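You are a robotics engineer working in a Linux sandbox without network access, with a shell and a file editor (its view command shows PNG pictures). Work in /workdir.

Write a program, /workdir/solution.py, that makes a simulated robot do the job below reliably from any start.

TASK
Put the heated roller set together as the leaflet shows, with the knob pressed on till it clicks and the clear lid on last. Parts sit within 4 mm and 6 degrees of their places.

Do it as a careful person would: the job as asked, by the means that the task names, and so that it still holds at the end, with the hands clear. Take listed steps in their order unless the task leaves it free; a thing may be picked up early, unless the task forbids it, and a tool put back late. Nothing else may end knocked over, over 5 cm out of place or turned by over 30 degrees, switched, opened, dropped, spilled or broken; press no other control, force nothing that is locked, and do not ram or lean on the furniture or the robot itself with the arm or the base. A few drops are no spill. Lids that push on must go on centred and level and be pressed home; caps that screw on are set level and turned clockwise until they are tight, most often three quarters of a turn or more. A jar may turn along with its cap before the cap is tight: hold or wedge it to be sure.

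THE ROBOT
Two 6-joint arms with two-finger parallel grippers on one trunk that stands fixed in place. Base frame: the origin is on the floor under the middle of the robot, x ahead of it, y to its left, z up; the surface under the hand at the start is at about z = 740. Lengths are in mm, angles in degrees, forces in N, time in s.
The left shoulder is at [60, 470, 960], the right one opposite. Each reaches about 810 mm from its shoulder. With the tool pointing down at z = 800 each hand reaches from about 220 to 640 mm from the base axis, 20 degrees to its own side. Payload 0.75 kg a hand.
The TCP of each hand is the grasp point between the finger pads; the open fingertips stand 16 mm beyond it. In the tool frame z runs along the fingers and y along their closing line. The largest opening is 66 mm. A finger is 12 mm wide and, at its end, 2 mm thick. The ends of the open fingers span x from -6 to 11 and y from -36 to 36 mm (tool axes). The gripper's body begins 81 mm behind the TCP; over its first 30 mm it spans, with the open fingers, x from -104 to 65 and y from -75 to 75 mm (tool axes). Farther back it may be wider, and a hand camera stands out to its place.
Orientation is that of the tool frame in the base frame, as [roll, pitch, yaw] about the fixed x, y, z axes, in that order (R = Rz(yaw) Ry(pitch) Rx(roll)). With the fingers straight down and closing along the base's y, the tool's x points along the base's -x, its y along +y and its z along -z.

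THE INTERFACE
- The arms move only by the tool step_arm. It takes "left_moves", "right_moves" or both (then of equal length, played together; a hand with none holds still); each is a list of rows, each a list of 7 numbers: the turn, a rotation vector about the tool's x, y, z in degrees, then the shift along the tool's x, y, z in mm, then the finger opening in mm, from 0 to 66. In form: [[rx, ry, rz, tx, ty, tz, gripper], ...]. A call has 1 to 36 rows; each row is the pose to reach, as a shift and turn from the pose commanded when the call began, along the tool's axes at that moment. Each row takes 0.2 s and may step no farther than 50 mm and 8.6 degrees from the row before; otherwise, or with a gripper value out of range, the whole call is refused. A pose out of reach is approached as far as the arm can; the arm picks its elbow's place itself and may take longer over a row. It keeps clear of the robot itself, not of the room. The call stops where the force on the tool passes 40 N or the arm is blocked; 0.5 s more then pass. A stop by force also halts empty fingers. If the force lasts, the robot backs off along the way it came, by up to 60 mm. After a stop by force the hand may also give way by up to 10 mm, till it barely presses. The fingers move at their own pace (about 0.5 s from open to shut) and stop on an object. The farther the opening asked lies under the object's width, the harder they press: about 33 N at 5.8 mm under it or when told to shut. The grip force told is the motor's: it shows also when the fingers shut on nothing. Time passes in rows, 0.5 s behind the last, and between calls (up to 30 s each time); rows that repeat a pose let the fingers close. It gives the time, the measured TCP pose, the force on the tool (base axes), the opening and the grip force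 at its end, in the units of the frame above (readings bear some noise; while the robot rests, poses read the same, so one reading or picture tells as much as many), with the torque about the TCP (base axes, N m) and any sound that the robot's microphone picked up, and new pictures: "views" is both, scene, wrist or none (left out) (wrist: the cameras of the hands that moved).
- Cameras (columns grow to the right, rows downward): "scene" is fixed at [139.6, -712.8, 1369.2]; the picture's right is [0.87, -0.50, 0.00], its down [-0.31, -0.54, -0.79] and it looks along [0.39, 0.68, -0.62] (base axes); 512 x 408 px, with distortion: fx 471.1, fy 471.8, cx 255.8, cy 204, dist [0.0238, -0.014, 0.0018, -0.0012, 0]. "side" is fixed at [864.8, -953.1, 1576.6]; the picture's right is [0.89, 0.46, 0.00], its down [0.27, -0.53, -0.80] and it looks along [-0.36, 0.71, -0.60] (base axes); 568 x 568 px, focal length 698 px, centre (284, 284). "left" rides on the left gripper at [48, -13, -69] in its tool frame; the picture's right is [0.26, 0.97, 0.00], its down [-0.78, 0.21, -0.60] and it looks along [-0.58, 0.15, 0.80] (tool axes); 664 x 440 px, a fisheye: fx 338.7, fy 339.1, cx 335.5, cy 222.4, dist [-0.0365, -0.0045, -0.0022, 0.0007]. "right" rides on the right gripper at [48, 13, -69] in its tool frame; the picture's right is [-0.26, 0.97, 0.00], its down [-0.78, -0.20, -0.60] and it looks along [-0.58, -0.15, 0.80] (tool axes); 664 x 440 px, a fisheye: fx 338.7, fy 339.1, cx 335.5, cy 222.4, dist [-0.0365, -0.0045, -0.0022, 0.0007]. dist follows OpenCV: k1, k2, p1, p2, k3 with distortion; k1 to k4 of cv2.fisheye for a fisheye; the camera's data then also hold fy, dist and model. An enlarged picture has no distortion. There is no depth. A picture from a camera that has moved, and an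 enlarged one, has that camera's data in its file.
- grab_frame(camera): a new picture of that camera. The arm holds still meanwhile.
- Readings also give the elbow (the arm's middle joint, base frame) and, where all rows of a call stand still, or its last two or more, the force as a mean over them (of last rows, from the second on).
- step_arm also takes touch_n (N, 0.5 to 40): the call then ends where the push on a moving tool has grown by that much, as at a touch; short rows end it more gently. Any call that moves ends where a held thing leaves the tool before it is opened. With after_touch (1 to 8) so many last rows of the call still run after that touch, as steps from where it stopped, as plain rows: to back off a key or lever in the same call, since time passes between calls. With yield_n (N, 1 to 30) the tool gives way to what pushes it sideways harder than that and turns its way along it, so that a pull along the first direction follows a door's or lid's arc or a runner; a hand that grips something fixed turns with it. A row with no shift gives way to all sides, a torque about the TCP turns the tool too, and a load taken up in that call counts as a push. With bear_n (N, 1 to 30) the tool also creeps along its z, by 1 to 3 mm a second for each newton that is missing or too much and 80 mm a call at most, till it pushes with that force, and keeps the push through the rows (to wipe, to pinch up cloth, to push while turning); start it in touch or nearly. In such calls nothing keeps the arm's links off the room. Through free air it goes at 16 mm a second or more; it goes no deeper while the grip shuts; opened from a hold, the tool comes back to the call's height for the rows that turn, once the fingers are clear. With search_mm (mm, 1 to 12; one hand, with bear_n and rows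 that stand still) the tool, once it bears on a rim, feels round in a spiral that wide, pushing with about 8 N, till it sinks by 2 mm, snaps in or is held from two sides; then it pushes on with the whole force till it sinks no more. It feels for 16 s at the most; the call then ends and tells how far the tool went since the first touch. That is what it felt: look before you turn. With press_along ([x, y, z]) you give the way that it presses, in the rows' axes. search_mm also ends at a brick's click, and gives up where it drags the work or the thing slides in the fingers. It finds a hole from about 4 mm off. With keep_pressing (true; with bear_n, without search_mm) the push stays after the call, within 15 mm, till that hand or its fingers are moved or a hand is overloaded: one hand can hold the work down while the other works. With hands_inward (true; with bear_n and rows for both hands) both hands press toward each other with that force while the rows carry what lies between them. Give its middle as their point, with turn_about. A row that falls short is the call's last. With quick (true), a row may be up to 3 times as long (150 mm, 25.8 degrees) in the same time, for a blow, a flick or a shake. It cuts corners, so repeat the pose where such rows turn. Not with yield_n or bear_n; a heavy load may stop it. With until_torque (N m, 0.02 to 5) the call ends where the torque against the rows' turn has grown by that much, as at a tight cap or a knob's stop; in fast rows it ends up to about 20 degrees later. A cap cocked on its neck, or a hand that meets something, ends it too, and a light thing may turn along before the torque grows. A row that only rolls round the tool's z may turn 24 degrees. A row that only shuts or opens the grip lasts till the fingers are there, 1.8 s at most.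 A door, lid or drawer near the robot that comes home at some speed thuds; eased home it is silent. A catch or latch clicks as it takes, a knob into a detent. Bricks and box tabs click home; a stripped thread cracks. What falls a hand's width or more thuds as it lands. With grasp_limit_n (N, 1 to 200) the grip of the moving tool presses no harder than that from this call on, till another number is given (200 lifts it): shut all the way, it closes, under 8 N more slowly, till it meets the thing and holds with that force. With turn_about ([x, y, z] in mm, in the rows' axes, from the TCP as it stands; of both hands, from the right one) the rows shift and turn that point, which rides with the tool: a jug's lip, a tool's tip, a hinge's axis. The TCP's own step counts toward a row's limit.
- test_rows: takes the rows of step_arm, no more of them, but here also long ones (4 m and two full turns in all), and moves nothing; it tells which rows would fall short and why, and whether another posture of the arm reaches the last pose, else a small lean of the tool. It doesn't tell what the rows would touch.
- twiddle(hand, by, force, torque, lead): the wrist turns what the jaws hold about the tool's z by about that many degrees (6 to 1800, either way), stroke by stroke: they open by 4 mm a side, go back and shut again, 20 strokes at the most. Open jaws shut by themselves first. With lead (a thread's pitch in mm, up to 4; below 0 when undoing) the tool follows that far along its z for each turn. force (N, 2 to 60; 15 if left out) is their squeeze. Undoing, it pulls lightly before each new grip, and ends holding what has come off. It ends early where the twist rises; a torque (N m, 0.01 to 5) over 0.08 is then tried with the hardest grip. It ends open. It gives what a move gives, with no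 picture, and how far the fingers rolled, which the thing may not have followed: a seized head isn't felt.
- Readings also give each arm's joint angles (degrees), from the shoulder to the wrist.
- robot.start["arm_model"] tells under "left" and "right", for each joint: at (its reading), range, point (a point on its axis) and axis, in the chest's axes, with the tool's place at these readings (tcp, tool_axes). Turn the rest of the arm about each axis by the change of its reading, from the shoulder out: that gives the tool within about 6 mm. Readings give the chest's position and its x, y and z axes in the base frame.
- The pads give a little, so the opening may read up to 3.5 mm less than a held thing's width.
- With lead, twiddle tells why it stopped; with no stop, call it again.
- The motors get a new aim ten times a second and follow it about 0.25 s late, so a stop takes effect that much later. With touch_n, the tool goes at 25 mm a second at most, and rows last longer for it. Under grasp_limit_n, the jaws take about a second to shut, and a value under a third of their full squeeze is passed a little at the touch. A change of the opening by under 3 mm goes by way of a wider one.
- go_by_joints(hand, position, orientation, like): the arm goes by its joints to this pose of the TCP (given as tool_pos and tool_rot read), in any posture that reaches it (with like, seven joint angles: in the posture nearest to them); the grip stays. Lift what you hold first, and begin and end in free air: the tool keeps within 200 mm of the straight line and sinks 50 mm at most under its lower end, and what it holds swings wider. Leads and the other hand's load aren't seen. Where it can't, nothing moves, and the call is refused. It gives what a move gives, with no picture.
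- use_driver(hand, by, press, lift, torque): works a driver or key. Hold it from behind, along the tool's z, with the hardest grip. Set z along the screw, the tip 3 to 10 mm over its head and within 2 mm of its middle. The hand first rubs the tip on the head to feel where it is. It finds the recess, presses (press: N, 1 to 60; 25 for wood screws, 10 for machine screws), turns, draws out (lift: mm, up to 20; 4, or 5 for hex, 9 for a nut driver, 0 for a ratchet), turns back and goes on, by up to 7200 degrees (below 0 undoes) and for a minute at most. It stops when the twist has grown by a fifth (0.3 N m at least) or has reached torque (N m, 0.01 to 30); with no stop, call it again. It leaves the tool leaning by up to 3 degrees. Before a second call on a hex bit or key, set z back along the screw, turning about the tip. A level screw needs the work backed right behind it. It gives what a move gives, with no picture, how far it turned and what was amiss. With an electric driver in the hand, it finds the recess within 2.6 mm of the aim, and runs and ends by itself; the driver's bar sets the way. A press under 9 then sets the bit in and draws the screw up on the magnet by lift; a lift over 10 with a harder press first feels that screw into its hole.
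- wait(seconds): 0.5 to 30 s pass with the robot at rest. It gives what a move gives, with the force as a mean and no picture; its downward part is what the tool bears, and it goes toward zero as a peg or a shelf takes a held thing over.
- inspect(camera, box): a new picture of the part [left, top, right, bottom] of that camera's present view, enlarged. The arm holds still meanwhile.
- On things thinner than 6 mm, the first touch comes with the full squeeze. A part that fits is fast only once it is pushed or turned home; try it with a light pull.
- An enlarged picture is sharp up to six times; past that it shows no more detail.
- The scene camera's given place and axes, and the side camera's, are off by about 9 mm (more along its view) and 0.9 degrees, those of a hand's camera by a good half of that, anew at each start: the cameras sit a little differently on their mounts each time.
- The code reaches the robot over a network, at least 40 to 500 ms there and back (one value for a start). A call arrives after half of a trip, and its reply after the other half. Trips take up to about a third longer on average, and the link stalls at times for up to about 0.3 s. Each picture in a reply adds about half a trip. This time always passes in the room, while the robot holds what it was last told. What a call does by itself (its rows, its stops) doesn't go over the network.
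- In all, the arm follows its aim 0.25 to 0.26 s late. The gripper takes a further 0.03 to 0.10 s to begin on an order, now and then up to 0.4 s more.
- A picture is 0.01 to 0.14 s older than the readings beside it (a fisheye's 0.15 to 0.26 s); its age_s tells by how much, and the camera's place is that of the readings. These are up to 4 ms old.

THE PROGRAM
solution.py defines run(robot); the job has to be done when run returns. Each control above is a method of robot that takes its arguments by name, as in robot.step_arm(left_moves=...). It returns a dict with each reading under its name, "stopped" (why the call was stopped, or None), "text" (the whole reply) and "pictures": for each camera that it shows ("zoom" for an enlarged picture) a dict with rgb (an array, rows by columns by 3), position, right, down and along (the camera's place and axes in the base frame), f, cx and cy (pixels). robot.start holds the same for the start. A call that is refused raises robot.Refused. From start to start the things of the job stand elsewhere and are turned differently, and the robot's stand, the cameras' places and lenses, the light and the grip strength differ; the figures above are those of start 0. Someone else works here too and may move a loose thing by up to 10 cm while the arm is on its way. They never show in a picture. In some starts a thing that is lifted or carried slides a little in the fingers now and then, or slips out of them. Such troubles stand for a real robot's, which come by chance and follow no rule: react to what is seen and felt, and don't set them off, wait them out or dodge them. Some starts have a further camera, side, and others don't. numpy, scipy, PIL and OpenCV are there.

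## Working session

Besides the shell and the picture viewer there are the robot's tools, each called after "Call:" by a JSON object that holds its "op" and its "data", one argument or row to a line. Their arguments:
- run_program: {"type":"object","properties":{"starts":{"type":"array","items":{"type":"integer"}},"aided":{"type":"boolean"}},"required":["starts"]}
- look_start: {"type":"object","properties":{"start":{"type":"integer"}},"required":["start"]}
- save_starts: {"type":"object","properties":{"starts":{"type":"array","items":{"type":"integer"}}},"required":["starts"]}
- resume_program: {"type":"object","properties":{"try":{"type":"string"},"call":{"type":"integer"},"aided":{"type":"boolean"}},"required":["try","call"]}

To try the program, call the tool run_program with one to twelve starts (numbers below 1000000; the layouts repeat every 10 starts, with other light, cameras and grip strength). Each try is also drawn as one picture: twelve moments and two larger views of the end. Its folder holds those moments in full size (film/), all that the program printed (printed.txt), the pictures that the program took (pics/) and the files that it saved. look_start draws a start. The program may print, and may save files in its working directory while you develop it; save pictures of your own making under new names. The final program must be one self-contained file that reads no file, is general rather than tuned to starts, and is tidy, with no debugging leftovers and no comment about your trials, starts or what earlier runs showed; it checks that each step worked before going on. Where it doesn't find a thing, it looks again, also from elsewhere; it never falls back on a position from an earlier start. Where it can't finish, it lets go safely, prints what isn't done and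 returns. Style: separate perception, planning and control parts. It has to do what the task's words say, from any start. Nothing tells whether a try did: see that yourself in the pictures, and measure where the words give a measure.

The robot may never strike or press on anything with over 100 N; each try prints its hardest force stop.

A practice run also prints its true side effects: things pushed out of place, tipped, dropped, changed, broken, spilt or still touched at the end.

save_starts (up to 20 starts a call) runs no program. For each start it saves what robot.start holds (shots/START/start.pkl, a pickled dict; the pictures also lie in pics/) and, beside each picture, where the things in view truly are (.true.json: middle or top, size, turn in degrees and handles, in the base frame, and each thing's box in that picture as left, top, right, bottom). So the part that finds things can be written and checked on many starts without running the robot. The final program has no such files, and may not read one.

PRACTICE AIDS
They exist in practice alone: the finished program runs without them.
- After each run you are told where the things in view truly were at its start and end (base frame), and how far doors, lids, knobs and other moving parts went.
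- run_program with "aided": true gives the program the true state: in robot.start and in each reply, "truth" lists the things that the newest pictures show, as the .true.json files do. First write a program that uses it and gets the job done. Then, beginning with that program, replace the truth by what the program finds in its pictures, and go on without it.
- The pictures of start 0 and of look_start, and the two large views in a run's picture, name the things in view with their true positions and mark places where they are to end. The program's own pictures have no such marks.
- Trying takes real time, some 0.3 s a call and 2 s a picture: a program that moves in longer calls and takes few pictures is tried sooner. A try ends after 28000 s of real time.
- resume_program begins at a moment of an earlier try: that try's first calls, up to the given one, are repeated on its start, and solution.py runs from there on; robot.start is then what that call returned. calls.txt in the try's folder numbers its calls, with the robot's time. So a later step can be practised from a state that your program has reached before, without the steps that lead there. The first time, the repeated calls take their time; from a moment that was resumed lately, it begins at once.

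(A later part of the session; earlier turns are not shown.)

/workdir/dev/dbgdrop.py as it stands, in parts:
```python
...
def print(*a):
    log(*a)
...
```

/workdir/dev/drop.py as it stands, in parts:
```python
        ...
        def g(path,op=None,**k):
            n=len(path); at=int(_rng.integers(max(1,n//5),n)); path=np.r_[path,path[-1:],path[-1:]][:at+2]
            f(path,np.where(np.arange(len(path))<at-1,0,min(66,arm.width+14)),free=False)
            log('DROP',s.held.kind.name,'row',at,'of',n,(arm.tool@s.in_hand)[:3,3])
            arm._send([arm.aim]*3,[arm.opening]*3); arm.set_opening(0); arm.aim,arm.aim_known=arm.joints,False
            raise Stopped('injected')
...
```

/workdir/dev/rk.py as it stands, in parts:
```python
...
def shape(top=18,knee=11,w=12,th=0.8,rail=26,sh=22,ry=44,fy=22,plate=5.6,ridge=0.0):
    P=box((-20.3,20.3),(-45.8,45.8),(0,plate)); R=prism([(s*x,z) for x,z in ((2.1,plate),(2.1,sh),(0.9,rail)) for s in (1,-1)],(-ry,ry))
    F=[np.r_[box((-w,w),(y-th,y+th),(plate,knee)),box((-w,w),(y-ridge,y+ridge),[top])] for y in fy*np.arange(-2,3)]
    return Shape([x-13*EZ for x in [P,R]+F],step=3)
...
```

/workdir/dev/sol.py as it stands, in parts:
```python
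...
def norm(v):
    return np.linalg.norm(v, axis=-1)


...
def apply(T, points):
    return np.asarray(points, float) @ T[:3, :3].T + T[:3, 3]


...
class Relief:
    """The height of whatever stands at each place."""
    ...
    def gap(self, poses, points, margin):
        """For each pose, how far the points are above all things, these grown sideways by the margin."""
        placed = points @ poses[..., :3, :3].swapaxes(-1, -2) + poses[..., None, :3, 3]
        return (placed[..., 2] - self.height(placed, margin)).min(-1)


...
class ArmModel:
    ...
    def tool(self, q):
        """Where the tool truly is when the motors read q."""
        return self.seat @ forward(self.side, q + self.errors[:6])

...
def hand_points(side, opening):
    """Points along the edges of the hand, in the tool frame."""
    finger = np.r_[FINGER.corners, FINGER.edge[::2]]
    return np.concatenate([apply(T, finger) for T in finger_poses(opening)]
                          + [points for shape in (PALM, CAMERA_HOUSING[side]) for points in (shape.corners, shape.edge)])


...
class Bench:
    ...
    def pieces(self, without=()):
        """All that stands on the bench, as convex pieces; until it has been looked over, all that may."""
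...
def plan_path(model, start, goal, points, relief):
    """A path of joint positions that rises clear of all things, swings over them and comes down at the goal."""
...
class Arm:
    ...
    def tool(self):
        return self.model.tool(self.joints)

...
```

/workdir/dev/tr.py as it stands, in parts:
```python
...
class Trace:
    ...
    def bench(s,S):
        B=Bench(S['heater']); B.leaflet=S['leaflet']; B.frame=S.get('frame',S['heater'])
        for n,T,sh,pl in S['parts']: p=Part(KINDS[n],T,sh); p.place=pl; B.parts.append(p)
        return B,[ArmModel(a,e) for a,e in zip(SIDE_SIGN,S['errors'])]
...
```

Call:
{"op": "run_program", "data": {
  "starts": [10,11,12,13,16,18],
  "aided": true
}}

```text
start 10: the program ran to its end; ended at 3953 s after 1705 calls; force stops 0; side effects: none; picture: runs/023_start10/film.png
truly, at the start (base frame, mm): large hair roller middle [561.0, -350.0, 771.0], turned -102.0 degrees; large hair roller middle [729.0, -191.0, 758.0], turned -101.0 degrees; large hair roller middle [455.0, -190.0, 779.0], turned -10.0 degrees; large hair roller middle [443.0, -368.0, 771.0], turned 4.0 degrees; medium hair roller middle [641.0, -239.0, 779.0], turned -177.0 degrees; medium hair roller middle [321.0, 186.0, 771.0], turned 23.0 degrees; medium hair roller middle [563.0, -238.0, 779.0], turned 49.0 degrees; small hair roller middle [320.0, -216.0, 771.0], turned -49.0 degrees; small hair roller middle [371.0, -369.0, 752.0], turned 10.0 degrees; small hair roller middle [601.0, -166.0, 779.0], turned -5.0 degrees; clip rack middle [407.0, -106.0, 761.0], turned -96.0 degrees; claw clip middle [371.0, 124.0, 767.0], turned 3.0 degrees; claw clip middle [327.0, 53.0, 759.0], turned -104.0 degrees; claw clip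 middle [578.0, 267.0, 767.0], turned 130.0 degrees; claw clip middle [408.0, 36.0, 767.0], turned -127.0 degrees; clear heater lid middle [546.0, 384.0, 800.0], turned -179.0 degrees
truly, at the end (base frame, mm): large hair roller middle [619.0, -19.0, 824.0], turned 18.0 degrees; large hair roller middle [620.0, 155.0, 824.0], turned 114.0 degrees; large hair roller middle [620.0, 38.0, 824.0], turned -99.0 degrees; large hair roller middle [621.0, 98.0, 824.0], turned -71.0 degrees; medium hair roller middle [568.0, 105.0, 824.0], turned -74.0 degrees; medium hair roller middle [567.0, 51.0, 824.0], turned -114.0 degrees; medium hair roller middle [567.0, 158.0, 824.0], turned 154.0 degrees; small hair roller middle [517.0, 104.0, 824.0], turned 41.0 degrees; small hair roller middle [517.0, 159.0, 824.0], turned -63.0 degrees; small hair roller middle [516.0, 52.0, 824.0], turned 42.0 degrees; clip rack middle [477.0, -121.0, 758.0], turned 110.0 degrees; claw clip middle [573.0, 0.0, 811.0], turned -91.0 degrees; claw clip middle [327.0, 53.0, 759.0], turned -104.0 degrees; claw clip middle [578.0, 267.0, 767.0], turned 130.0 degrees; claw clip middle [408.0, 36.0, 767.0], turned -127.0 degrees; clear heater lid middle [546.0, 384.0, 800.0], turned -179.0 degrees
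setbacks 29 jams 0 [1705 p752] Not in place: 4 x clip, 1 x knob, 1 x lid [1705 p752] real 3604 s

start 11: the program ran to its end; ended at 2175 s after 1001 calls; force stops 0; side effects: hr clip3 on the floor; picture: runs/023_start11/film.png
truly, at the start (base frame, mm): large hair roller middle [726.0, -198.0, 758.0], turned -92.0 degrees; large hair roller middle [366.0, -304.0, 779.0], turned -31.0 degrees; large hair roller middle [600.0, -100.0, 779.0], turned 134.0 degrees; large hair roller middle [399.0, -125.0, 779.0], turned -85.0 degrees; medium hair roller middle [427.0, -351.0, 771.0], turned -17.0 degrees; medium hair roller middle [614.0, -371.0, 771.0], turned 151.0 degrees; medium hair roller middle [584.0, -296.0, 779.0], turned 22.0 degrees; small hair roller middle [306.0, -100.0, 752.0], turned -87.0 degrees; small hair roller middle [368.0, -365.0, 771.0], turned 24.0 degrees; small hair roller middle [444.0, -249.0, 779.0], turned 7.0 degrees; clip rack middle [397.0, 36.0, 761.0], turned 165.0 degrees; claw clip middle [374.0, 137.0, 767.0], turned -107.0 degrees; claw clip middle [307.0, -18.0, 749.0], turned 91.0 degrees; claw clip middle [310.0, 127.0, 759.0], turned 67.0 degrees; claw clip middle [321.0, 296.0, 759.0], turned -11.0 degrees; clear heater lid middle [550.0, 375.0, 800.0], turned -64.0 degrees
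truly, at the end (base frame, mm): large hair roller middle [620.0, 156.0, 824.0], turned -69.0 degrees; large hair roller middle [620.0, 40.0, 824.0], turned -126.0 degrees; large hair roller middle [620.0, 98.0, 824.0], turned -91.0 degrees; large hair roller middle [620.0, -18.0, 824.0], turned -66.0 degrees; medium hair roller middle [566.0, 106.0, 824.0], turned 42.0 degrees; medium hair roller middle [567.0, 158.0, 824.0], turned 36.0 degrees; medium hair roller middle [567.0, 52.0, 824.0], turned -38.0 degrees; small hair roller middle [517.0, 158.0, 824.0], turned -18.0 degrees; small hair roller middle [517.0, 106.0, 824.0], turned -7.0 degrees; small hair roller middle [516.0, 52.0, 824.0], turned -32.0 degrees; clip rack middle [546.0, -12.0, 806.0], turned 90.0 degrees; claw clip middle [579.0, -13.0, 818.0], turned 91.0 degrees; claw clip middle [557.0, -12.0, 818.0], turned -90.0 degrees; claw clip middle [535.0, -11.0, 818.0], turned -90.0 degrees; claw clip middle [-155.0, 473.0, 9.0], turned -33.0 degrees; clear heater lid middle [550.0, 375.0, 800.0], turned -64.0 degrees
setbacks 10 jams 0 [1001 p343] Not in place: 1 x clip, 1 x lid [1001 p343] real 2043 s

start 12: the program ran to its end; ended at 2566 s after 1127 calls; force stops 0; side effects: none; picture: runs/023_start12/film.png
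truly, at the start (base frame, mm): large hair roller middle [328.0, -348.0, 771.0], turned -53.0 degrees; large hair roller middle [315.0, -124.0, 771.0], turned 48.0 degrees; large hair roller middle [397.0, -127.0, 779.0], turned -47.0 degrees; large hair roller middle [518.0, -157.0, 779.0], turned 168.0 degrees; medium hair roller middle [561.0, -386.0, 771.0], turned 136.0 degrees; medium hair roller middle [639.0, -198.0, 779.0], turned -106.0 degrees; medium hair roller middle [500.0, -234.0, 779.0], turned 34.0 degrees; small hair roller middle [389.0, -352.0, 771.0], turned -138.0 degrees; small hair roller middle [507.0, -101.0, 779.0], turned -144.0 degrees; small hair roller middle [605.0, -270.0, 779.0], turned 73.0 degrees; clip rack middle [344.0, 157.0, 761.0], turned -102.0 degrees; claw clip middle [303.0, 377.0, 759.0], turned 80.0 degrees; claw clip middle [353.0, 14.0, 767.0], turned 134.0 degrees; claw clip middle [311.0, -64.0, 759.0], turned 60.0 degrees; claw clip middle [321.0, 67.0, 759.0], turned 3.0 degrees; clear heater lid middle [567.0, 429.0, 800.0], turned -105.0 degrees
truly, at the end (base frame, mm): large hair roller middle [620.0, -19.0, 824.0], turned 171.0 degrees; large hair roller middle [619.0, 40.0, 824.0], turned 123.0 degrees; large hair roller middle [619.0, 97.0, 824.0], turned -47.0 degrees; large hair roller middle [619.0, 155.0, 824.0], turned -134.0 degrees; medium hair roller middle [566.0, 53.0, 824.0], turned -140.0 degrees; medium hair roller middle [567.0, 106.0, 824.0], turned -31.0 degrees; medium hair roller middle [568.0, 158.0, 824.0], turned 127.0 degrees; small hair roller middle [517.0, 52.0, 824.0], turned 165.0 degrees; small hair roller middle [517.0, 106.0, 824.0], turned -114.0 degrees; small hair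 roller middle [517.0, 158.0, 824.0], turned 35.0 degrees; clip rack middle [545.0, -11.0, 806.0], turned -90.0 degrees; claw clip middle [512.0, -12.0, 818.0], turned -90.0 degrees; claw clip middle [535.0, -10.0, 818.0], turned -90.0 degrees; claw clip middle [579.0, -12.0, 818.0], turned -90.0 degrees; claw clip middle [556.0, -12.0, 818.0], turned 89.0 degrees; clear heater lid middle [569.0, 69.0, 836.0], turned -90.0 degrees
setbacks 9 jams 0 [1127 p422] The set is put together. [1127 p422] real 2540 s

start 13: the program ran to its end; ended at 2059 s after 979 calls; force stops 0; side effects: none; picture: runs/023_start13/film.png
truly, at the start (base frame, mm): large hair roller middle [393.0, 101.0, 779.0], turned 172.0 degrees; large hair roller middle [533.0, -378.0, 758.0], turned -9.0 degrees; large hair roller middle [517.0, -262.0, 779.0], turned -57.0 degrees; large hair roller middle [316.0, -263.0, 771.0], turned 28.0 degrees; medium hair roller middle [613.0, -317.0, 779.0], turned 94.0 degrees; medium hair roller middle [322.0, 71.0, 771.0], turned 79.0 degrees; medium hair roller middle [418.0, -420.0, 771.0], turned 77.0 degrees; small hair roller middle [425.0, -264.0, 779.0], turned 26.0 degrees; small hair roller middle [386.0, -152.0, 779.0], turned 72.0 degrees; small hair roller middle [594.0, -227.0, 779.0], turned 74.0 degrees; clip rack middle [383.0, -17.0, 761.0], turned 0.0 degrees; claw clip middle [312.0, 425.0, 759.0], turned -149.0 degrees; claw clip middle [374.0, 422.0, 767.0], turned 81.0 degrees; claw clip middle [314.0, -92.0, 759.0], turned -146.0 degrees; claw clip middle [321.0, 123.0, 759.0], turned -100.0 degrees; clear heater lid middle [545.0, 338.0, 800.0], turned 0.0 degrees
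truly, at the end (base frame, mm): large hair roller middle [620.0, 40.0, 824.0], turned -83.0 degrees; large hair roller middle [619.0, -19.0, 824.0], turned -137.0 degrees; large hair roller middle [621.0, 97.0, 824.0], turned -72.0 degrees; large hair roller middle [620.0, 156.0, 824.0], turned 57.0 degrees; medium hair roller middle [568.0, 105.0, 824.0], turned -41.0 degrees; medium hair roller middle [567.0, 52.0, 824.0], turned -161.0 degrees; medium hair roller middle [567.0, 158.0, 824.0], turned 152.0 degrees; small hair roller middle [518.0, 105.0, 824.0], turned -87.0 degrees; small hair roller middle [517.0, 53.0, 824.0], turned 26.0 degrees; small hair roller middle [517.0, 158.0, 824.0], turned -121.0 degrees; clip rack middle [545.0, -13.0, 806.0], turned -90.0 degrees; claw clip middle [512.0, -13.0, 818.0], turned 90.0 degrees; claw clip middle [533.0, -13.0, 818.0], turned -90.0 degrees; claw clip middle [578.0, -14.0, 818.0], turned 90.0 degrees; claw clip middle [556.0, -12.0, 818.0], turned -90.0 degrees; clear heater lid middle [570.0, 69.0, 836.0], turned -90.0 degrees
setbacks 7 jams 5 [979 p282] The set is put together. [979 p282] real 1990 s

start 16: the program ran to its end; ended at 2171 s after 936 calls; force stops 0; side effects: none; picture: runs/023_start16/film.png
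truly, at the start (base frame, mm): large hair roller middle [596.0, -99.0, 779.0], turned 159.0 degrees; large hair roller middle [466.0, -189.0, 779.0], turned 179.0 degrees; large hair roller middle [550.0, -351.0, 771.0], turned -153.0 degrees; large hair roller middle [634.0, -373.0, 758.0], turned 4.0 degrees; medium hair roller middle [483.0, -261.0, 779.0], turned 106.0 degrees; medium hair roller middle [501.0, -423.0, 771.0], turned -129.0 degrees; medium hair roller middle [639.0, -154.0, 779.0], turned 22.0 degrees; small hair roller middle [580.0, -214.0, 779.0], turned -84.0 degrees; small hair roller middle [391.0, -146.0, 779.0], turned 32.0 degrees; small hair roller middle [384.0, -67.0, 779.0], turned -165.0 degrees; clip rack middle [338.0, 11.0, 761.0], turned -124.0 degrees; claw clip middle [378.0, 174.0, 767.0], turned -14.0 degrees; claw clip middle [386.0, 257.0, 767.0], turned 22.0 degrees; claw clip middle [341.0, 96.0, 767.0], turned -145.0 degrees; claw clip middle [318.0, 156.0, 759.0], turned -1.0 degrees; clear heater lid middle [536.0, 386.0, 800.0], turned -75.0 degrees
truly, at the end (base frame, mm): large hair roller middle [621.0, 97.0, 824.0], turned -82.0 degrees; large hair roller middle [621.0, 39.0, 824.0], turned 99.0 degrees; large hair roller middle [620.0, -20.0, 824.0], turned -47.0 degrees; large hair roller middle [621.0, 155.0, 824.0], turned 53.0 degrees; medium hair roller middle [566.0, 53.0, 824.0], turned 107.0 degrees; medium hair roller middle [568.0, 105.0, 824.0], turned -83.0 degrees; medium hair roller middle [567.0, 157.0, 824.0], turned 127.0 degrees; small hair roller middle [517.0, 158.0, 824.0], turned -63.0 degrees; small hair roller middle [518.0, 105.0, 824.0], turned -179.0 degrees; small hair roller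 middle [517.0, 52.0, 824.0], turned -150.0 degrees; clip rack middle [546.0, -11.0, 806.0], turned 90.0 degrees; claw clip middle [558.0, -11.0, 818.0], turned -91.0 degrees; claw clip middle [534.0, -10.0, 818.0], turned 90.0 degrees; claw clip middle [579.0, -11.0, 818.0], turned 90.0 degrees; claw clip middle [513.0, -12.0, 818.0], turned 90.0 degrees; clear heater lid middle [569.0, 69.0, 836.0], turned -90.0 degrees
setbacks 7 jams 0 [936 p287] The set is put together. [936 p287] real 1965 s

start 18: the program ran to its end; ended at 1936 s after 920 calls; force stops 0; side effects: none; picture: runs/023_start18/film.png
truly, at the start (base frame, mm): large hair roller middle [651.0, -162.0, 779.0], turned 70.0 degrees; large hair roller middle [410.0, -305.0, 779.0], turned 86.0 degrees; large hair roller middle [525.0, -99.0, 779.0], turned -67.0 degrees; large hair roller middle [422.0, -370.0, 771.0], turned -123.0 degrees; medium hair roller middle [452.0, -119.0, 779.0], turned -28.0 degrees; medium hair roller middle [469.0, -216.0, 779.0], turned 106.0 degrees; medium hair roller middle [564.0, -346.0, 771.0], turned 154.0 degrees; small hair roller middle [312.0, 74.0, 771.0], turned -79.0 degrees; small hair roller middle [573.0, -270.0, 779.0], turned -177.0 degrees; small hair roller middle [313.0, -209.0, 771.0], turned 135.0 degrees; clip rack middle [368.0, -52.0, 761.0], turned -109.0 degrees; claw clip middle [342.0, 434.0, 767.0], turned 15.0 degrees; claw clip middle [372.0, 52.0, 767.0], turned 5.0 degrees; claw clip middle [345.0, 286.0, 767.0], turned -70.0 degrees; claw clip middle [577.0, 228.0, 767.0], turned 178.0 degrees; clear heater lid middle [545.0, 338.0, 800.0], turned 0.0 degrees
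truly, at the end (base frame, mm): large hair roller middle [620.0, 155.0, 824.0], turned 159.0 degrees; large hair roller middle [621.0, -19.0, 824.0], turned -124.0 degrees; large hair roller middle [620.0, 39.0, 824.0], turned -67.0 degrees; large hair roller middle [620.0, 97.0, 824.0], turned -97.0 degrees; medium hair roller middle [568.0, 51.0, 824.0], turned 2.0 degrees; medium hair roller middle [568.0, 105.0, 824.0], turned -165.0 degrees; medium hair roller middle [567.0, 158.0, 824.0], turned -131.0 degrees; small hair roller middle [518.0, 51.0, 824.0], turned 70.0 degrees; small hair roller middle [518.0, 157.0, 824.0], turned -117.0 degrees; small hair roller middle [517.0, 105.0, 824.0], turned -164.0 degrees; clip rack middle [545.0, -11.0, 806.0], turned -90.0 degrees; claw clip middle [512.0, -11.0, 818.0], turned 90.0 degrees; claw clip middle [578.0, -11.0, 818.0], turned -89.0 degrees; claw clip middle [556.0, -10.0, 818.0], turned -90.0 degrees; claw clip middle [534.0, -12.0, 818.0], turned -90.0 degrees; clear heater lid middle [569.0, 69.0, 836.0], turned -90.0 degrees
setbacks 6 jams 0 [920 p270] The set is put together. [920 p270] real 1851 s
```

```bash
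cd /workdir/runs; for k in 10 11 12 13 16 18; do echo "== $k"; grep -h 'DROP\|SETBACK' 023_start$k/log.txt | grep -v injected | cut -c1-110 | awk '{k=$0; sub(/^\[[^]]*\] /,"",k); if (k!=p) print; p=k}'; done
```

```text
== 10
[111 p46] DROP large roller row 43 of 52 [374.1 -12.2 819.1]
[244 p82] SETBACK: 0 stopped in row 1 (left hand): the held thing left the tool; the commanded pose is now the
[446 p132] DROP small roller row 70 of 82 [512.2 159.5 898.8]
[517 p156] DROP rack row 6 of 14 [532.6 -21.2 900.5]
[571 p176] DROP clip row 37 of 41 [577.3  -9.8 885.4]
[623 p200] SETBACK: 11 the clip at [567   0 812] can't be got at
[669 p224] SETBACK: 11 the clip at [568  -1 811] can't be got at
[715 p248] SETBACK: 11 the clip at [567   0 811] can't be got at
[764 p272] SETBACK: 11 the clip at [567   0 812] can't be got at
[810 p296] SETBACK: 12 the clip at [567   0 810] can't be got at
[857 p320] SETBACK: 12 the clip at [567  -1 811] can't be got at
[905 p344] SETBACK: 12 the clip at [566   0 811] can't be got at
[951 p368] SETBACK: 12 the clip at [568  -1 811] can't be got at
[997 p392] SETBACK: 12 the clip at [567   0 811] can't be got at
[1046 p416] SETBACK: 13 the clip at [567   0 811] can't be got at
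[1139 p464] SETBACK: 13 the clip at [567  -1 811] can't be got at
[1187 p488] SETBACK: 13 the clip at [566   0 812] can't be got at
[1233 p512] SETBACK: 13 the clip at [568  -1 811] can't be got at
[1279 p536] SETBACK: 14 the clip at [567   0 811] can't be got at
[1328 p560] SETBACK: 14 the clip at [567   0 812] can't be got at
[1374 p584] SETBACK: 14 the clip at [567   0 810] can't be got at
[1421 p608] SETBACK: 14 the clip at [567  -1 811] can't be got at
[1469 p632] SETBACK: 14 the clip at [567   0 812] can't be got at
[1515 p656] SETBACK: 15 the clip at [568  -1 811] can't be got at
[1561 p680] SETBACK: 15 the clip at [567   0 811] can't be got at
[1610 p704] SETBACK: 15 the clip at [567   0 812] can't be got at
[1656 p728] SETBACK: 15 the clip at [567   0 810] can't be got at
[1703 p752] SETBACK: 15 the clip at [567  -1 811] can't be got at
== 11
[80 p35] DROP large roller row 11 of 14 [615.3 -19.2 892.9]
[183 p75] DROP large roller row 11 of 20 [570.3  12.6 922.5]
[385 p127] DROP medium roller row 14 of 16 [564.8 157.3 884.4]
[551 p170] DROP clip row 23 of 77 [258.4 290.8 820.3]
[690 p209] SETBACK: 14 no clip is to be seen
[899 p307] DROP knob row 26 of 40 [447.4  12.1 834.8]
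== 12
[83 p35] DROP large roller row 25 of 26 [619.2 -17.3 892.6]
[242 p80] DROP medium roller row 26 of 28 [565.7  55.  892.1]
[336 p113] DROP medium roller row 12 of 23 [513.3  75.  916.8]
[502 p155] DROP small roller row 7 of 12 [499.5 158.7 932. ]
[661 p201] DROP clip row 21 of 24 [386.6  56.8 784.1]
[775 p243] DROP lid row 60 of 64 [566.6  68.2 925.2]
[950 p348] SETBACK: 16 a part has left its place
[1019 p378] SETBACK: 3 the large roller at [264 -30 771] isn't as it seemed
[1059 p396] SETBACK: 2 no large roller is to be seen
== 13
[148 p46] DROP large roller row 5 of 17 [478.5 -53.6 891.7]
[233 p73] DROP large roller row 4 of 19 [445.3 -74.5 880. ]
[337 p101] DROP medium roller row 10 of 18 [ 395.6 -167.9  913.8]
[389 p121] DROP medium roller row 27 of 32 [388.1  68.8 820.7]
[510 p156] DROP small roller row 20 of 22 [515.7 102.9 890.2]
[729 p206] SETBACK: 12 the clip sticks above its place
[785 p227] DROP clip row 9 of 11 [551.2 -15.8 849.7]
== 16
[122 p42] DROP large roller row 7 of 13 [600.8  30.4 927.8]
[201 p66] DROP large roller row 5 of 13 [488.4  -0.8 850.6]
[328 p100] DROP medium roller row 27 of 33 [576.1  50.5 931.4]
[487 p148] DROP small roller row 12 of 17 [524.3 115.7 922.3]
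[605 p185] DROP rack row 49 of 54 [552.1  -6.  875.7]
[679 p209] DROP clip row 25 of 40 [522.7  -0.5 875.9]
[863 p262] DROP lid row 21 of 69 [ 478.3  344.4 1002. ]
== 18
[135 p50] DROP large roller row 7 of 16 [ 403.7 -238.8  821.8]
[280 p88] DROP medium roller row 2 of 13 [ 458.1 -194.7  850.6]
[416 p126] DROP small roller row 30 of 44 [513.3 111.3 960.8]
[529 p157] DROP rack row 10 of 14 [549.9 -18.3 864.4]
[647 p195] DROP clip row 7 of 32 [381.7 399.4 895. ]
[759 p225] DROP lid row 31 of 34 [ 409.  -231.8  822.8]
```

```bash
cd /workdir/runs; n=$(grep -n 'DROP rack' 023_start10/log.txt | head -1 | cut -d: -f1); tail -n +$n 023_start10/log.txt | grep -v 'over \|  at ' | cut -c1-260 | head -36
```

```text
[517 p156] DROP rack row 6 of 14 [532.6 -21.2 900.5]
[519 p156] SETBACK: 10 injected
[558 p174] stock lid at [542 385 801] t0 0.88; clip at [322  53 760] t0 0.98; clip at [573 267 768] t0 0.97; clip at [403  36 767] t0 0.97; clip at [366 124 768] t0 0.95; knob at [327 310 754] t34 0.97 [11, 12, 13, 14, 15, 16]
[558 p174] plan 11 clip at [366 124 768] 0.8 direct
[561 p175] pick clip at [366 124 768] right lean 57 [-0.8 -0.5 -0.8 -1.1  0.1 -0.9] 0.95
[567 p175]   width 17.7 [ 1.   0.1  0.9  0.1 -0.  -0.2]
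[569 p176]   hold [ 0.  -0.4 -0.1  0.4 -0.3  1.1] 0.74 w 17.7
[571 p176] DROP clip row 37 of 41 [577.3  -9.8 885.4]
[573 p176] SETBACK: 11 injected
[614 p194] stock lid at [541 385 799] t0 0.91; clip at [573 267 766] t0 0.94; clip at [322  53 759] t2 0.91; clip at [403  35 767] t2 0.90; clip at [567  -3 817] t5 0.71; knob at [326 309 754] t31 0.99 [11, 12, 13, 14, 15, 16]
[614 p194] plan 11 clip at [567  -3 817] 7.6 via
[623 p200] examined clip at [567  -3 817] [ -0.7   3.5  -5.5 -51.3   1.9  -1.8] t56 0.98
[623 p200] plan 11 clip at [567   0 812] inf False
[623 p200] SETBACK: 11 the clip at [567   0 812] can't be got at
[660 p218] stock lid at [541 384 799] t0 0.87; clip at [572 267 767] t0 0.98; clip at [403  36 767] t0 0.98; clip at [568   0 811] t56 0.97; clip at [322  53 759] t1 0.95; knob at [326 310 754] t31 0.93 [11, 12, 13, 14, 15, 16]
[660 p218] plan 11 clip at [568   0 811] inf False
[669 p224] examined clip at [568   0 811] [ 0.2 -0.7 -0.3 -0.3 -0.3 -0.5] t57 0.99
[669 p224] plan 11 clip at [568  -1 811] inf False
[669 p224] SETBACK: 11 the clip at [568  -1 811] can't be got at
[706 p242] stock lid at [542 384 800] t0 0.80; clip at [567   0 811] t57 0.98; clip at [322  53 760] t0 0.97; clip at [573 267 767] t1 0.97; clip at [403  36 768] t1 0.97; knob at [326 309 753] t33 0.97 [11, 12, 13, 14, 15, 16]
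[706 p242] plan 11 clip at [567   0 811] inf False
[715 p248] examined clip at [567   0 811] [-0.8  0.  -0.2  0.3  1.4 -1.7] t56 0.96
[715 p248] plan 11 clip at [567   0 811] inf False
[715 p248] SETBACK: 11 the clip at [567   0 811] can't be got at
[755 p266] stock lid at [541 384 800] t0 0.89; clip at [572 267 768] t1 0.96; clip at [568   0 811] t56 0.96; clip at [322  53 759] t1 0.95; clip at [403  36 767] t1 0.93; knob at [326 309 754] t32 0.99 [11, 12, 13, 14, 15, 16]
[755 p266] plan 11 clip at [568   0 811] inf False
[764 p272] examined clip at [568   0 811] [-1.  -0.2  0.7 -0.3 -0.5 -1.2] t56 0.98
[764 p272] plan 11 clip at [567   0 812] inf False
[764 p272] SETBACK: 11 the clip at [567   0 812] can't be got at
[801 p290] stock lid at [541 384 799] t0 0.87; clip at [402  36 768] t0 0.98; clip at [568   0 811] t57 0.98; clip at [573 267 767] t1 0.96; clip at [322  53 760] t1 0.93; knob at [326 310 753] t32 0.95 [11, 12, 13, 14, 15, 16]
[801 p290] plan 12 clip at [568   0 811] inf False
[810 p296] examined clip at [568   0 811] [-0.9  0.4 -0.9  0.1  0.7 -0.5] t57 0.99
[810 p296] plan 12 clip at [567   0 810] inf False
[810 p296] SETBACK: 12 the clip at [567   0 810] can't be got at
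[848 p314] stock lid at [541 384 800] t0 0.80; clip at [573 267 767] t0 0.98; clip at [568   0 811] t56 0.97; clip at [403  36 767] t0 0.96; clip at [322  53 758] t0 0.95; knob at [326 309 754] t34 0.96 [11, 12, 13, 14, 15, 16]
[848 p314] plan 12 clip at [568   0 811] inf False
```

```bash
cd /workdir/runs; n=$(grep -n 'DROP lid' 023_start12/log.txt | head -1 | cut -d: -f1); tail -n +$n 023_start12/log.txt | grep -v 'over \|  at \|  heater \[' | awk '!/  all [0-9]/ || $NF<0.5' | cut -c1-200 | head -70; grep -B8 -A4 'left the tool' 023_start10/log.txt | cut -c1-200 | head -16
```

```text
[775 p243] DROP lid row 60 of 64 [566.6  68.2 925.2]
[777 p243] SETBACK: 16 injected
[816 p261] stock lid at [558  69 839] t3 0.86 [16]
[822 p264]   all 1 [0.3 0.4 0.5] 0.00
[832 p270]   all again [0.3 0.4 0.5] 0.00
[832 p270]   all 0 [1.1 0.2 2.4] 0.00
[841 p276]   all again [1.1 0.2 2.4] 0.00
[841 p276]   all 3 [0.5 0.4 0.2] 0.00
[850 p282]   all again [0.5 0.4 0.2] 0.00
[850 p282]   all 2 [0.3 0.2 0.7] 0.00
[859 p288]   all again [0.3 0.2 0.7] 0.00
[859 p288]   all 6 [1.6 0.6 2.1] 0.00
[868 p294]   all again [1.6 0.6 2.1] 0.00
[868 p294]   all 4 [1.  1.2 3.5] 0.00
[877 p300]   all again [1.  1.2 3.5] 0.00
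[877 p300]   all 5 [0.6 0.5 1.3] 0.00
[886 p306]   all again [0.6 0.5 1.3] 0.00
[886 p306]   all 9 [1. 1. 1.] 0.00
[895 p312]   all again [1. 1. 1.] 0.00
[895 p312]   all 8 [0.6 0.4 1. ] 0.00
[904 p318]   all again [0.6 0.4 1. ] 0.00
[904 p318]   all 7 [1.8 0.4 2. ] 0.00
[913 p324]   all again [1.8 0.4 2. ] 0.00
[913 p324]   all 11 [0.6 0.6 0.7] 0.00
[922 p330]   all again [0.6 0.6 0.7] 0.00
[922 p330]   all 13 [1.3 0.3 0.1] 0.00
[931 p336]   all again [1.3 0.3 0.1] 0.00
[931 p336]   all 12 [0.3 0.3 0.8] 0.00
[941 p342]   all again [0.3 0.3 0.8] 0.00
[941 p342]   all 14 [0.5 0.1 0.9] 0.00
[950 p348]   all again [0.5 0.1 0.9] 0.00
[950 p348] SETBACK: 16 a part has left its place
[987 p366] stock lid at [558  68 840] t3 0.74; large roller at [265  38 751] t31 0.55 [0, 1, 2, 3, 4, 5, 6, 7, 8, 9, 11, 12, 13, 14, 16]
[987 p366] plan 3 lid at [558  68 840] 0.3 via
[993 p369] examined lid at [558  68 840] [-0.2  1.1 -0.2 -0.2  0.1 -0.1] t3 0.64
[993 p369] plan 3 lid at [558  69 840] 0.3 via
[997 p370] pick lid at [558  69 840] left lean 38 [-0.7 -3.4  0.1  0.3 -0.5  0.3] 0.74
[1000 p370]   width 13.6 [ 0.6 -0.5  0.   0.   0.  -0.2]
[1002 p371]   hold [-0.8  0.5 -0.1 -0.1 -0.4  0.2] 0.64 w 13.6
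[1005 p372]   hold [-0.1  0.1  0.1 -0.2 -0.1 -0.1] 0.83 w 13.6
[1010 p372] plan 3 large roller at [265  38 751] 1.2 direct
[1019 p378] examined large roller at [265  38 751] [ -0.6 -68.4  20.   42.2  49.3 -22.1] t90 0.35
[1019 p378] SETBACK: 3 the large roller at [264 -30 771] isn't as it seemed
[1059 p396] stock lid at [404 364 799] t3 0.93 [2, 16]
[1059 p396] SETBACK: 2 no large roller is to be seen
[1096 p414] stock lid at [404 364 799] t3 0.96 [16]
[1102 p417] plan 16 lid at [404 364 799] 0.6 direct
[1104 p418] pick lid at [404 364 799] left lean 49 [-0.3  2.5  0.5 -0.3  0.3  0.1] 0.86
[1108 p418]   width 13.6 [ 0.1 -0.4 -0.2 -0.2  0.2 -0.1]
[1110 p419]   hold [ 0.1 -0.3 -0.8  0.3 -0.1  0.1] 0.81 w 13.6
[1113 p420]   hold [-0.6  0.2  6.  -0.4 -3.5 -0.3] 0.76 w 13.6
[1113 p420]   heater not seen
[1115 p421]   hold [ 0.   0.1 -0.1  0.   0.   0.1] 0.87 w 13.6
[1115 p421]   heater not seen
[1126 p422]   heater not seen
[1126 p422]   left [1.2 0.1 0.3] 0.91
[1127 p422] The set is put together.
[1127 p422] real 2540 s
[225 p79]   width 35.6 [ 0.7 -0.4 -0.4  0.   0.1  0.3]
[227 p80]   hold [ 0.8  0.2 -0.2  0.4 -1.1 -0.6] 0.90 w 35.6
[229 p81]   hold [-0.2 -0.1  0.4 -0.1  0.8  0.1] 0.77 w 35.6
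[230 p81]   over [ 0.1 -0.4  0.3 -0.3 -0.1  0.1] 48.0
[231 p81]   at 0 [ 0.3  0.   1.3 -0.1 -0.1 -0.1]
[233 p81] plan 0 large roller at [384 177 779] 0.2 direct
[236 p82] pick large roller at [384 177 779] left lean 22 [ 1.5  0.3  0.6 -0.7 -0.2 -0. ] 0.91
[242 p82]   width 35.6 [-0.9  0.7 -0.8  0.3  0.3  0. ]
[244 p82] TEXT stopped in row 1 (left hand): the held thing left the tool; the commanded pose is now the measured one
[244 p82] SETBACK: 0 stopped in row 1 (left hand): the held thing left the tool; the commanded pose is now the measured one
[286 p100] stock lid at [541 384 800] t0 0.90; large roller at [385 180 779] t0 0.92; medium roller at [315 186 771] t1 0.94; medium roller at [374  -2 779] t0 0.92; medium roller at [ 558 -238  779] 
[286 p100] plan 0 large roller at [385 180 779] 0.2 direct
[289 p101] pick large roller at [385 180 779] left lean 22 [ 0.1 -0.4  0.4  0.3  0.4  0. ] 0.93
[294 p101]   width 35.6 [-0.2 -0.4 -0.4 -0.2  0.  -0.2]
```

```bash
cd /workdir/dev; export OMP_NUM_THREADS=1; python3 tr.py 23 10 156 158n 159n 166n
```

```text
(no output)
```

View /workdir/dev/m.png

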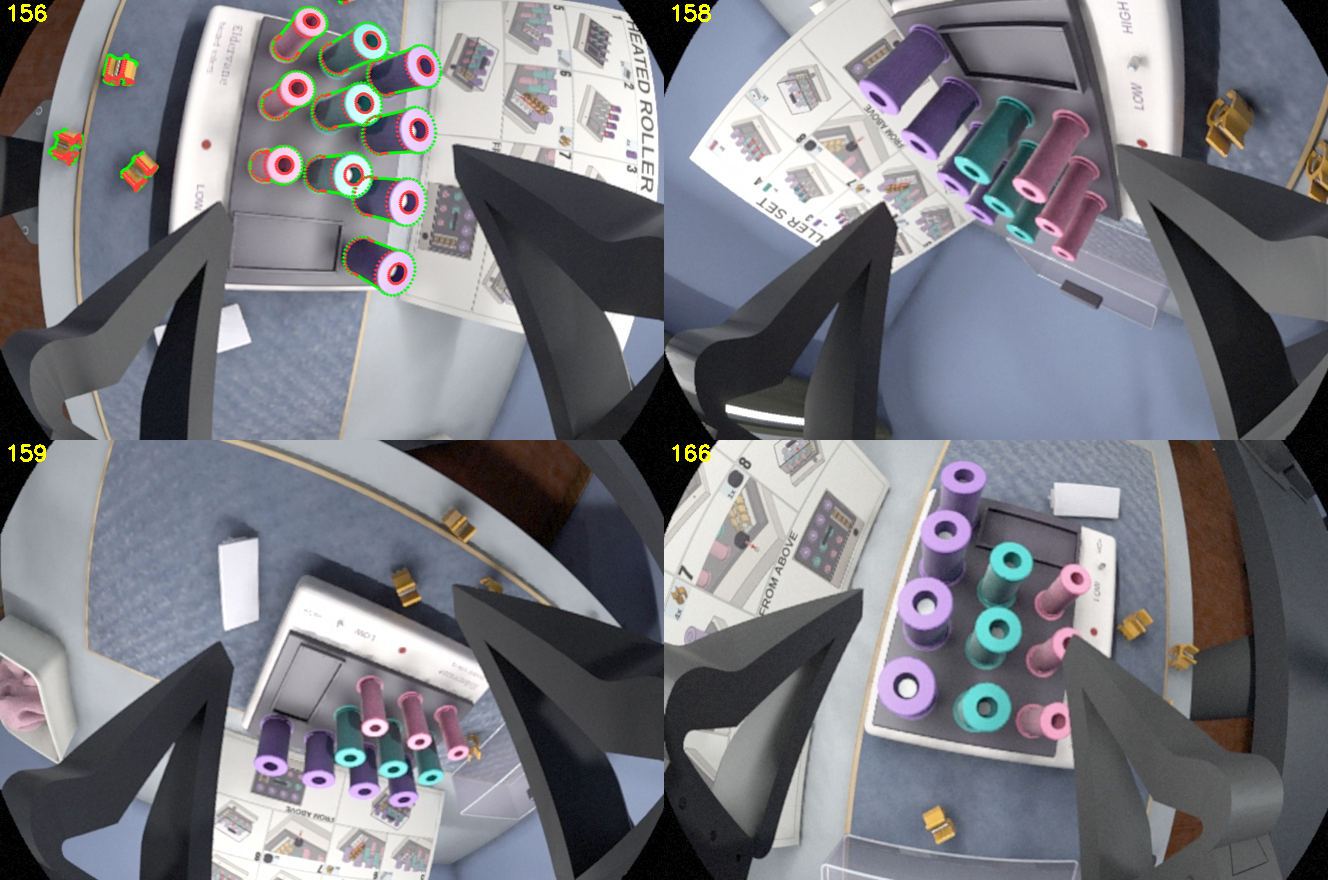

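```bash
cd /workdir/dev; export OMP_NUM_THREADS=1; cat > c2.py <<'E'
from tr import *
import re
def carries(n,k):
    t=Trace(n,k); out=[]
    for i in range(len(t.pics)-1):
        a,b=t.pics[i],t.pics[i+1]
        if a['state']['held'] is None or b['state']['held'] is None or b['call']-a['call']>5 or a['side']!=b['side']: continue
        B,M=t.bench(b['state']); m=M[a['side']=='right']; part=B.parts[b['state']['held']]
        if norm(m.tool(a['joints'])[:3,3]-m.tool(b['joints'])[:3,3])<30 and np.abs(a['joints']-b['joints']).max()<15: continue
        out.append((m,a['joints'],b['joints'],part,b['state']['in_hand'],B))
    return out
if __name__=='__main__':
    R=[]
    for k in (22,23,36,37,38,39,40,41):
        for m,q0,q1,part,ih,B in carries(21,k):
            rel=Relief(B.pieces(without=[part])); own=apply(ih,part.kind.shape.edge); pts=np.r_[hand_points(m.side,part.kind.grip_width),own]
            path=plan_path(m,q0,q1,pts,rel,*([ih] if len(sys.argv)>1 else [])); T=m.tool(path); P=(T@ih)[:,:3,3]
            L=norm(np.diff(P,axis=0)).sum(); g=rel.gap(T,pts,6)
            R.append((len(path),(P[:,0]<300).sum(),(P[:,2]>930).sum(),(P[:,2]>1000).sum(),P[:,2].max(),L,norm(P[-1]-P[0]),g.min(),(P[:,0]>700).sum(),np.abs(np.diff(path,axis=0)).max()))
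    R=np.array(R); print(len(R),'rows',R[:,0].sum(),'off table %.3f  >930 %.3f  >1000 %.3f far %.3f'%tuple(R[:,[1,2,3,8]].sum(0)/R[:,0].sum()),'zmax',np.percentile(R[:,4],[50,75,90,100]).round(),'length',R[:,5].mean().round(),R[:,6].mean().round(),'gap',np.percentile(R[:,7],[0,5,25,50]).round(1),'step',R[:,9].max().round(1))
E
time python3 c2.py
```

```text
182 rows 5280.0 off table 0.006  >930 0.167  >1000 0.035 far 0.005 zmax [ 934.  948.  984. 1156.] length 419.0 286.0 gap [-14.4  -6.6  10.6  13.3] step 16.4
real	0m4.897s
user	0m4.761s
sys	0m0.117s
```

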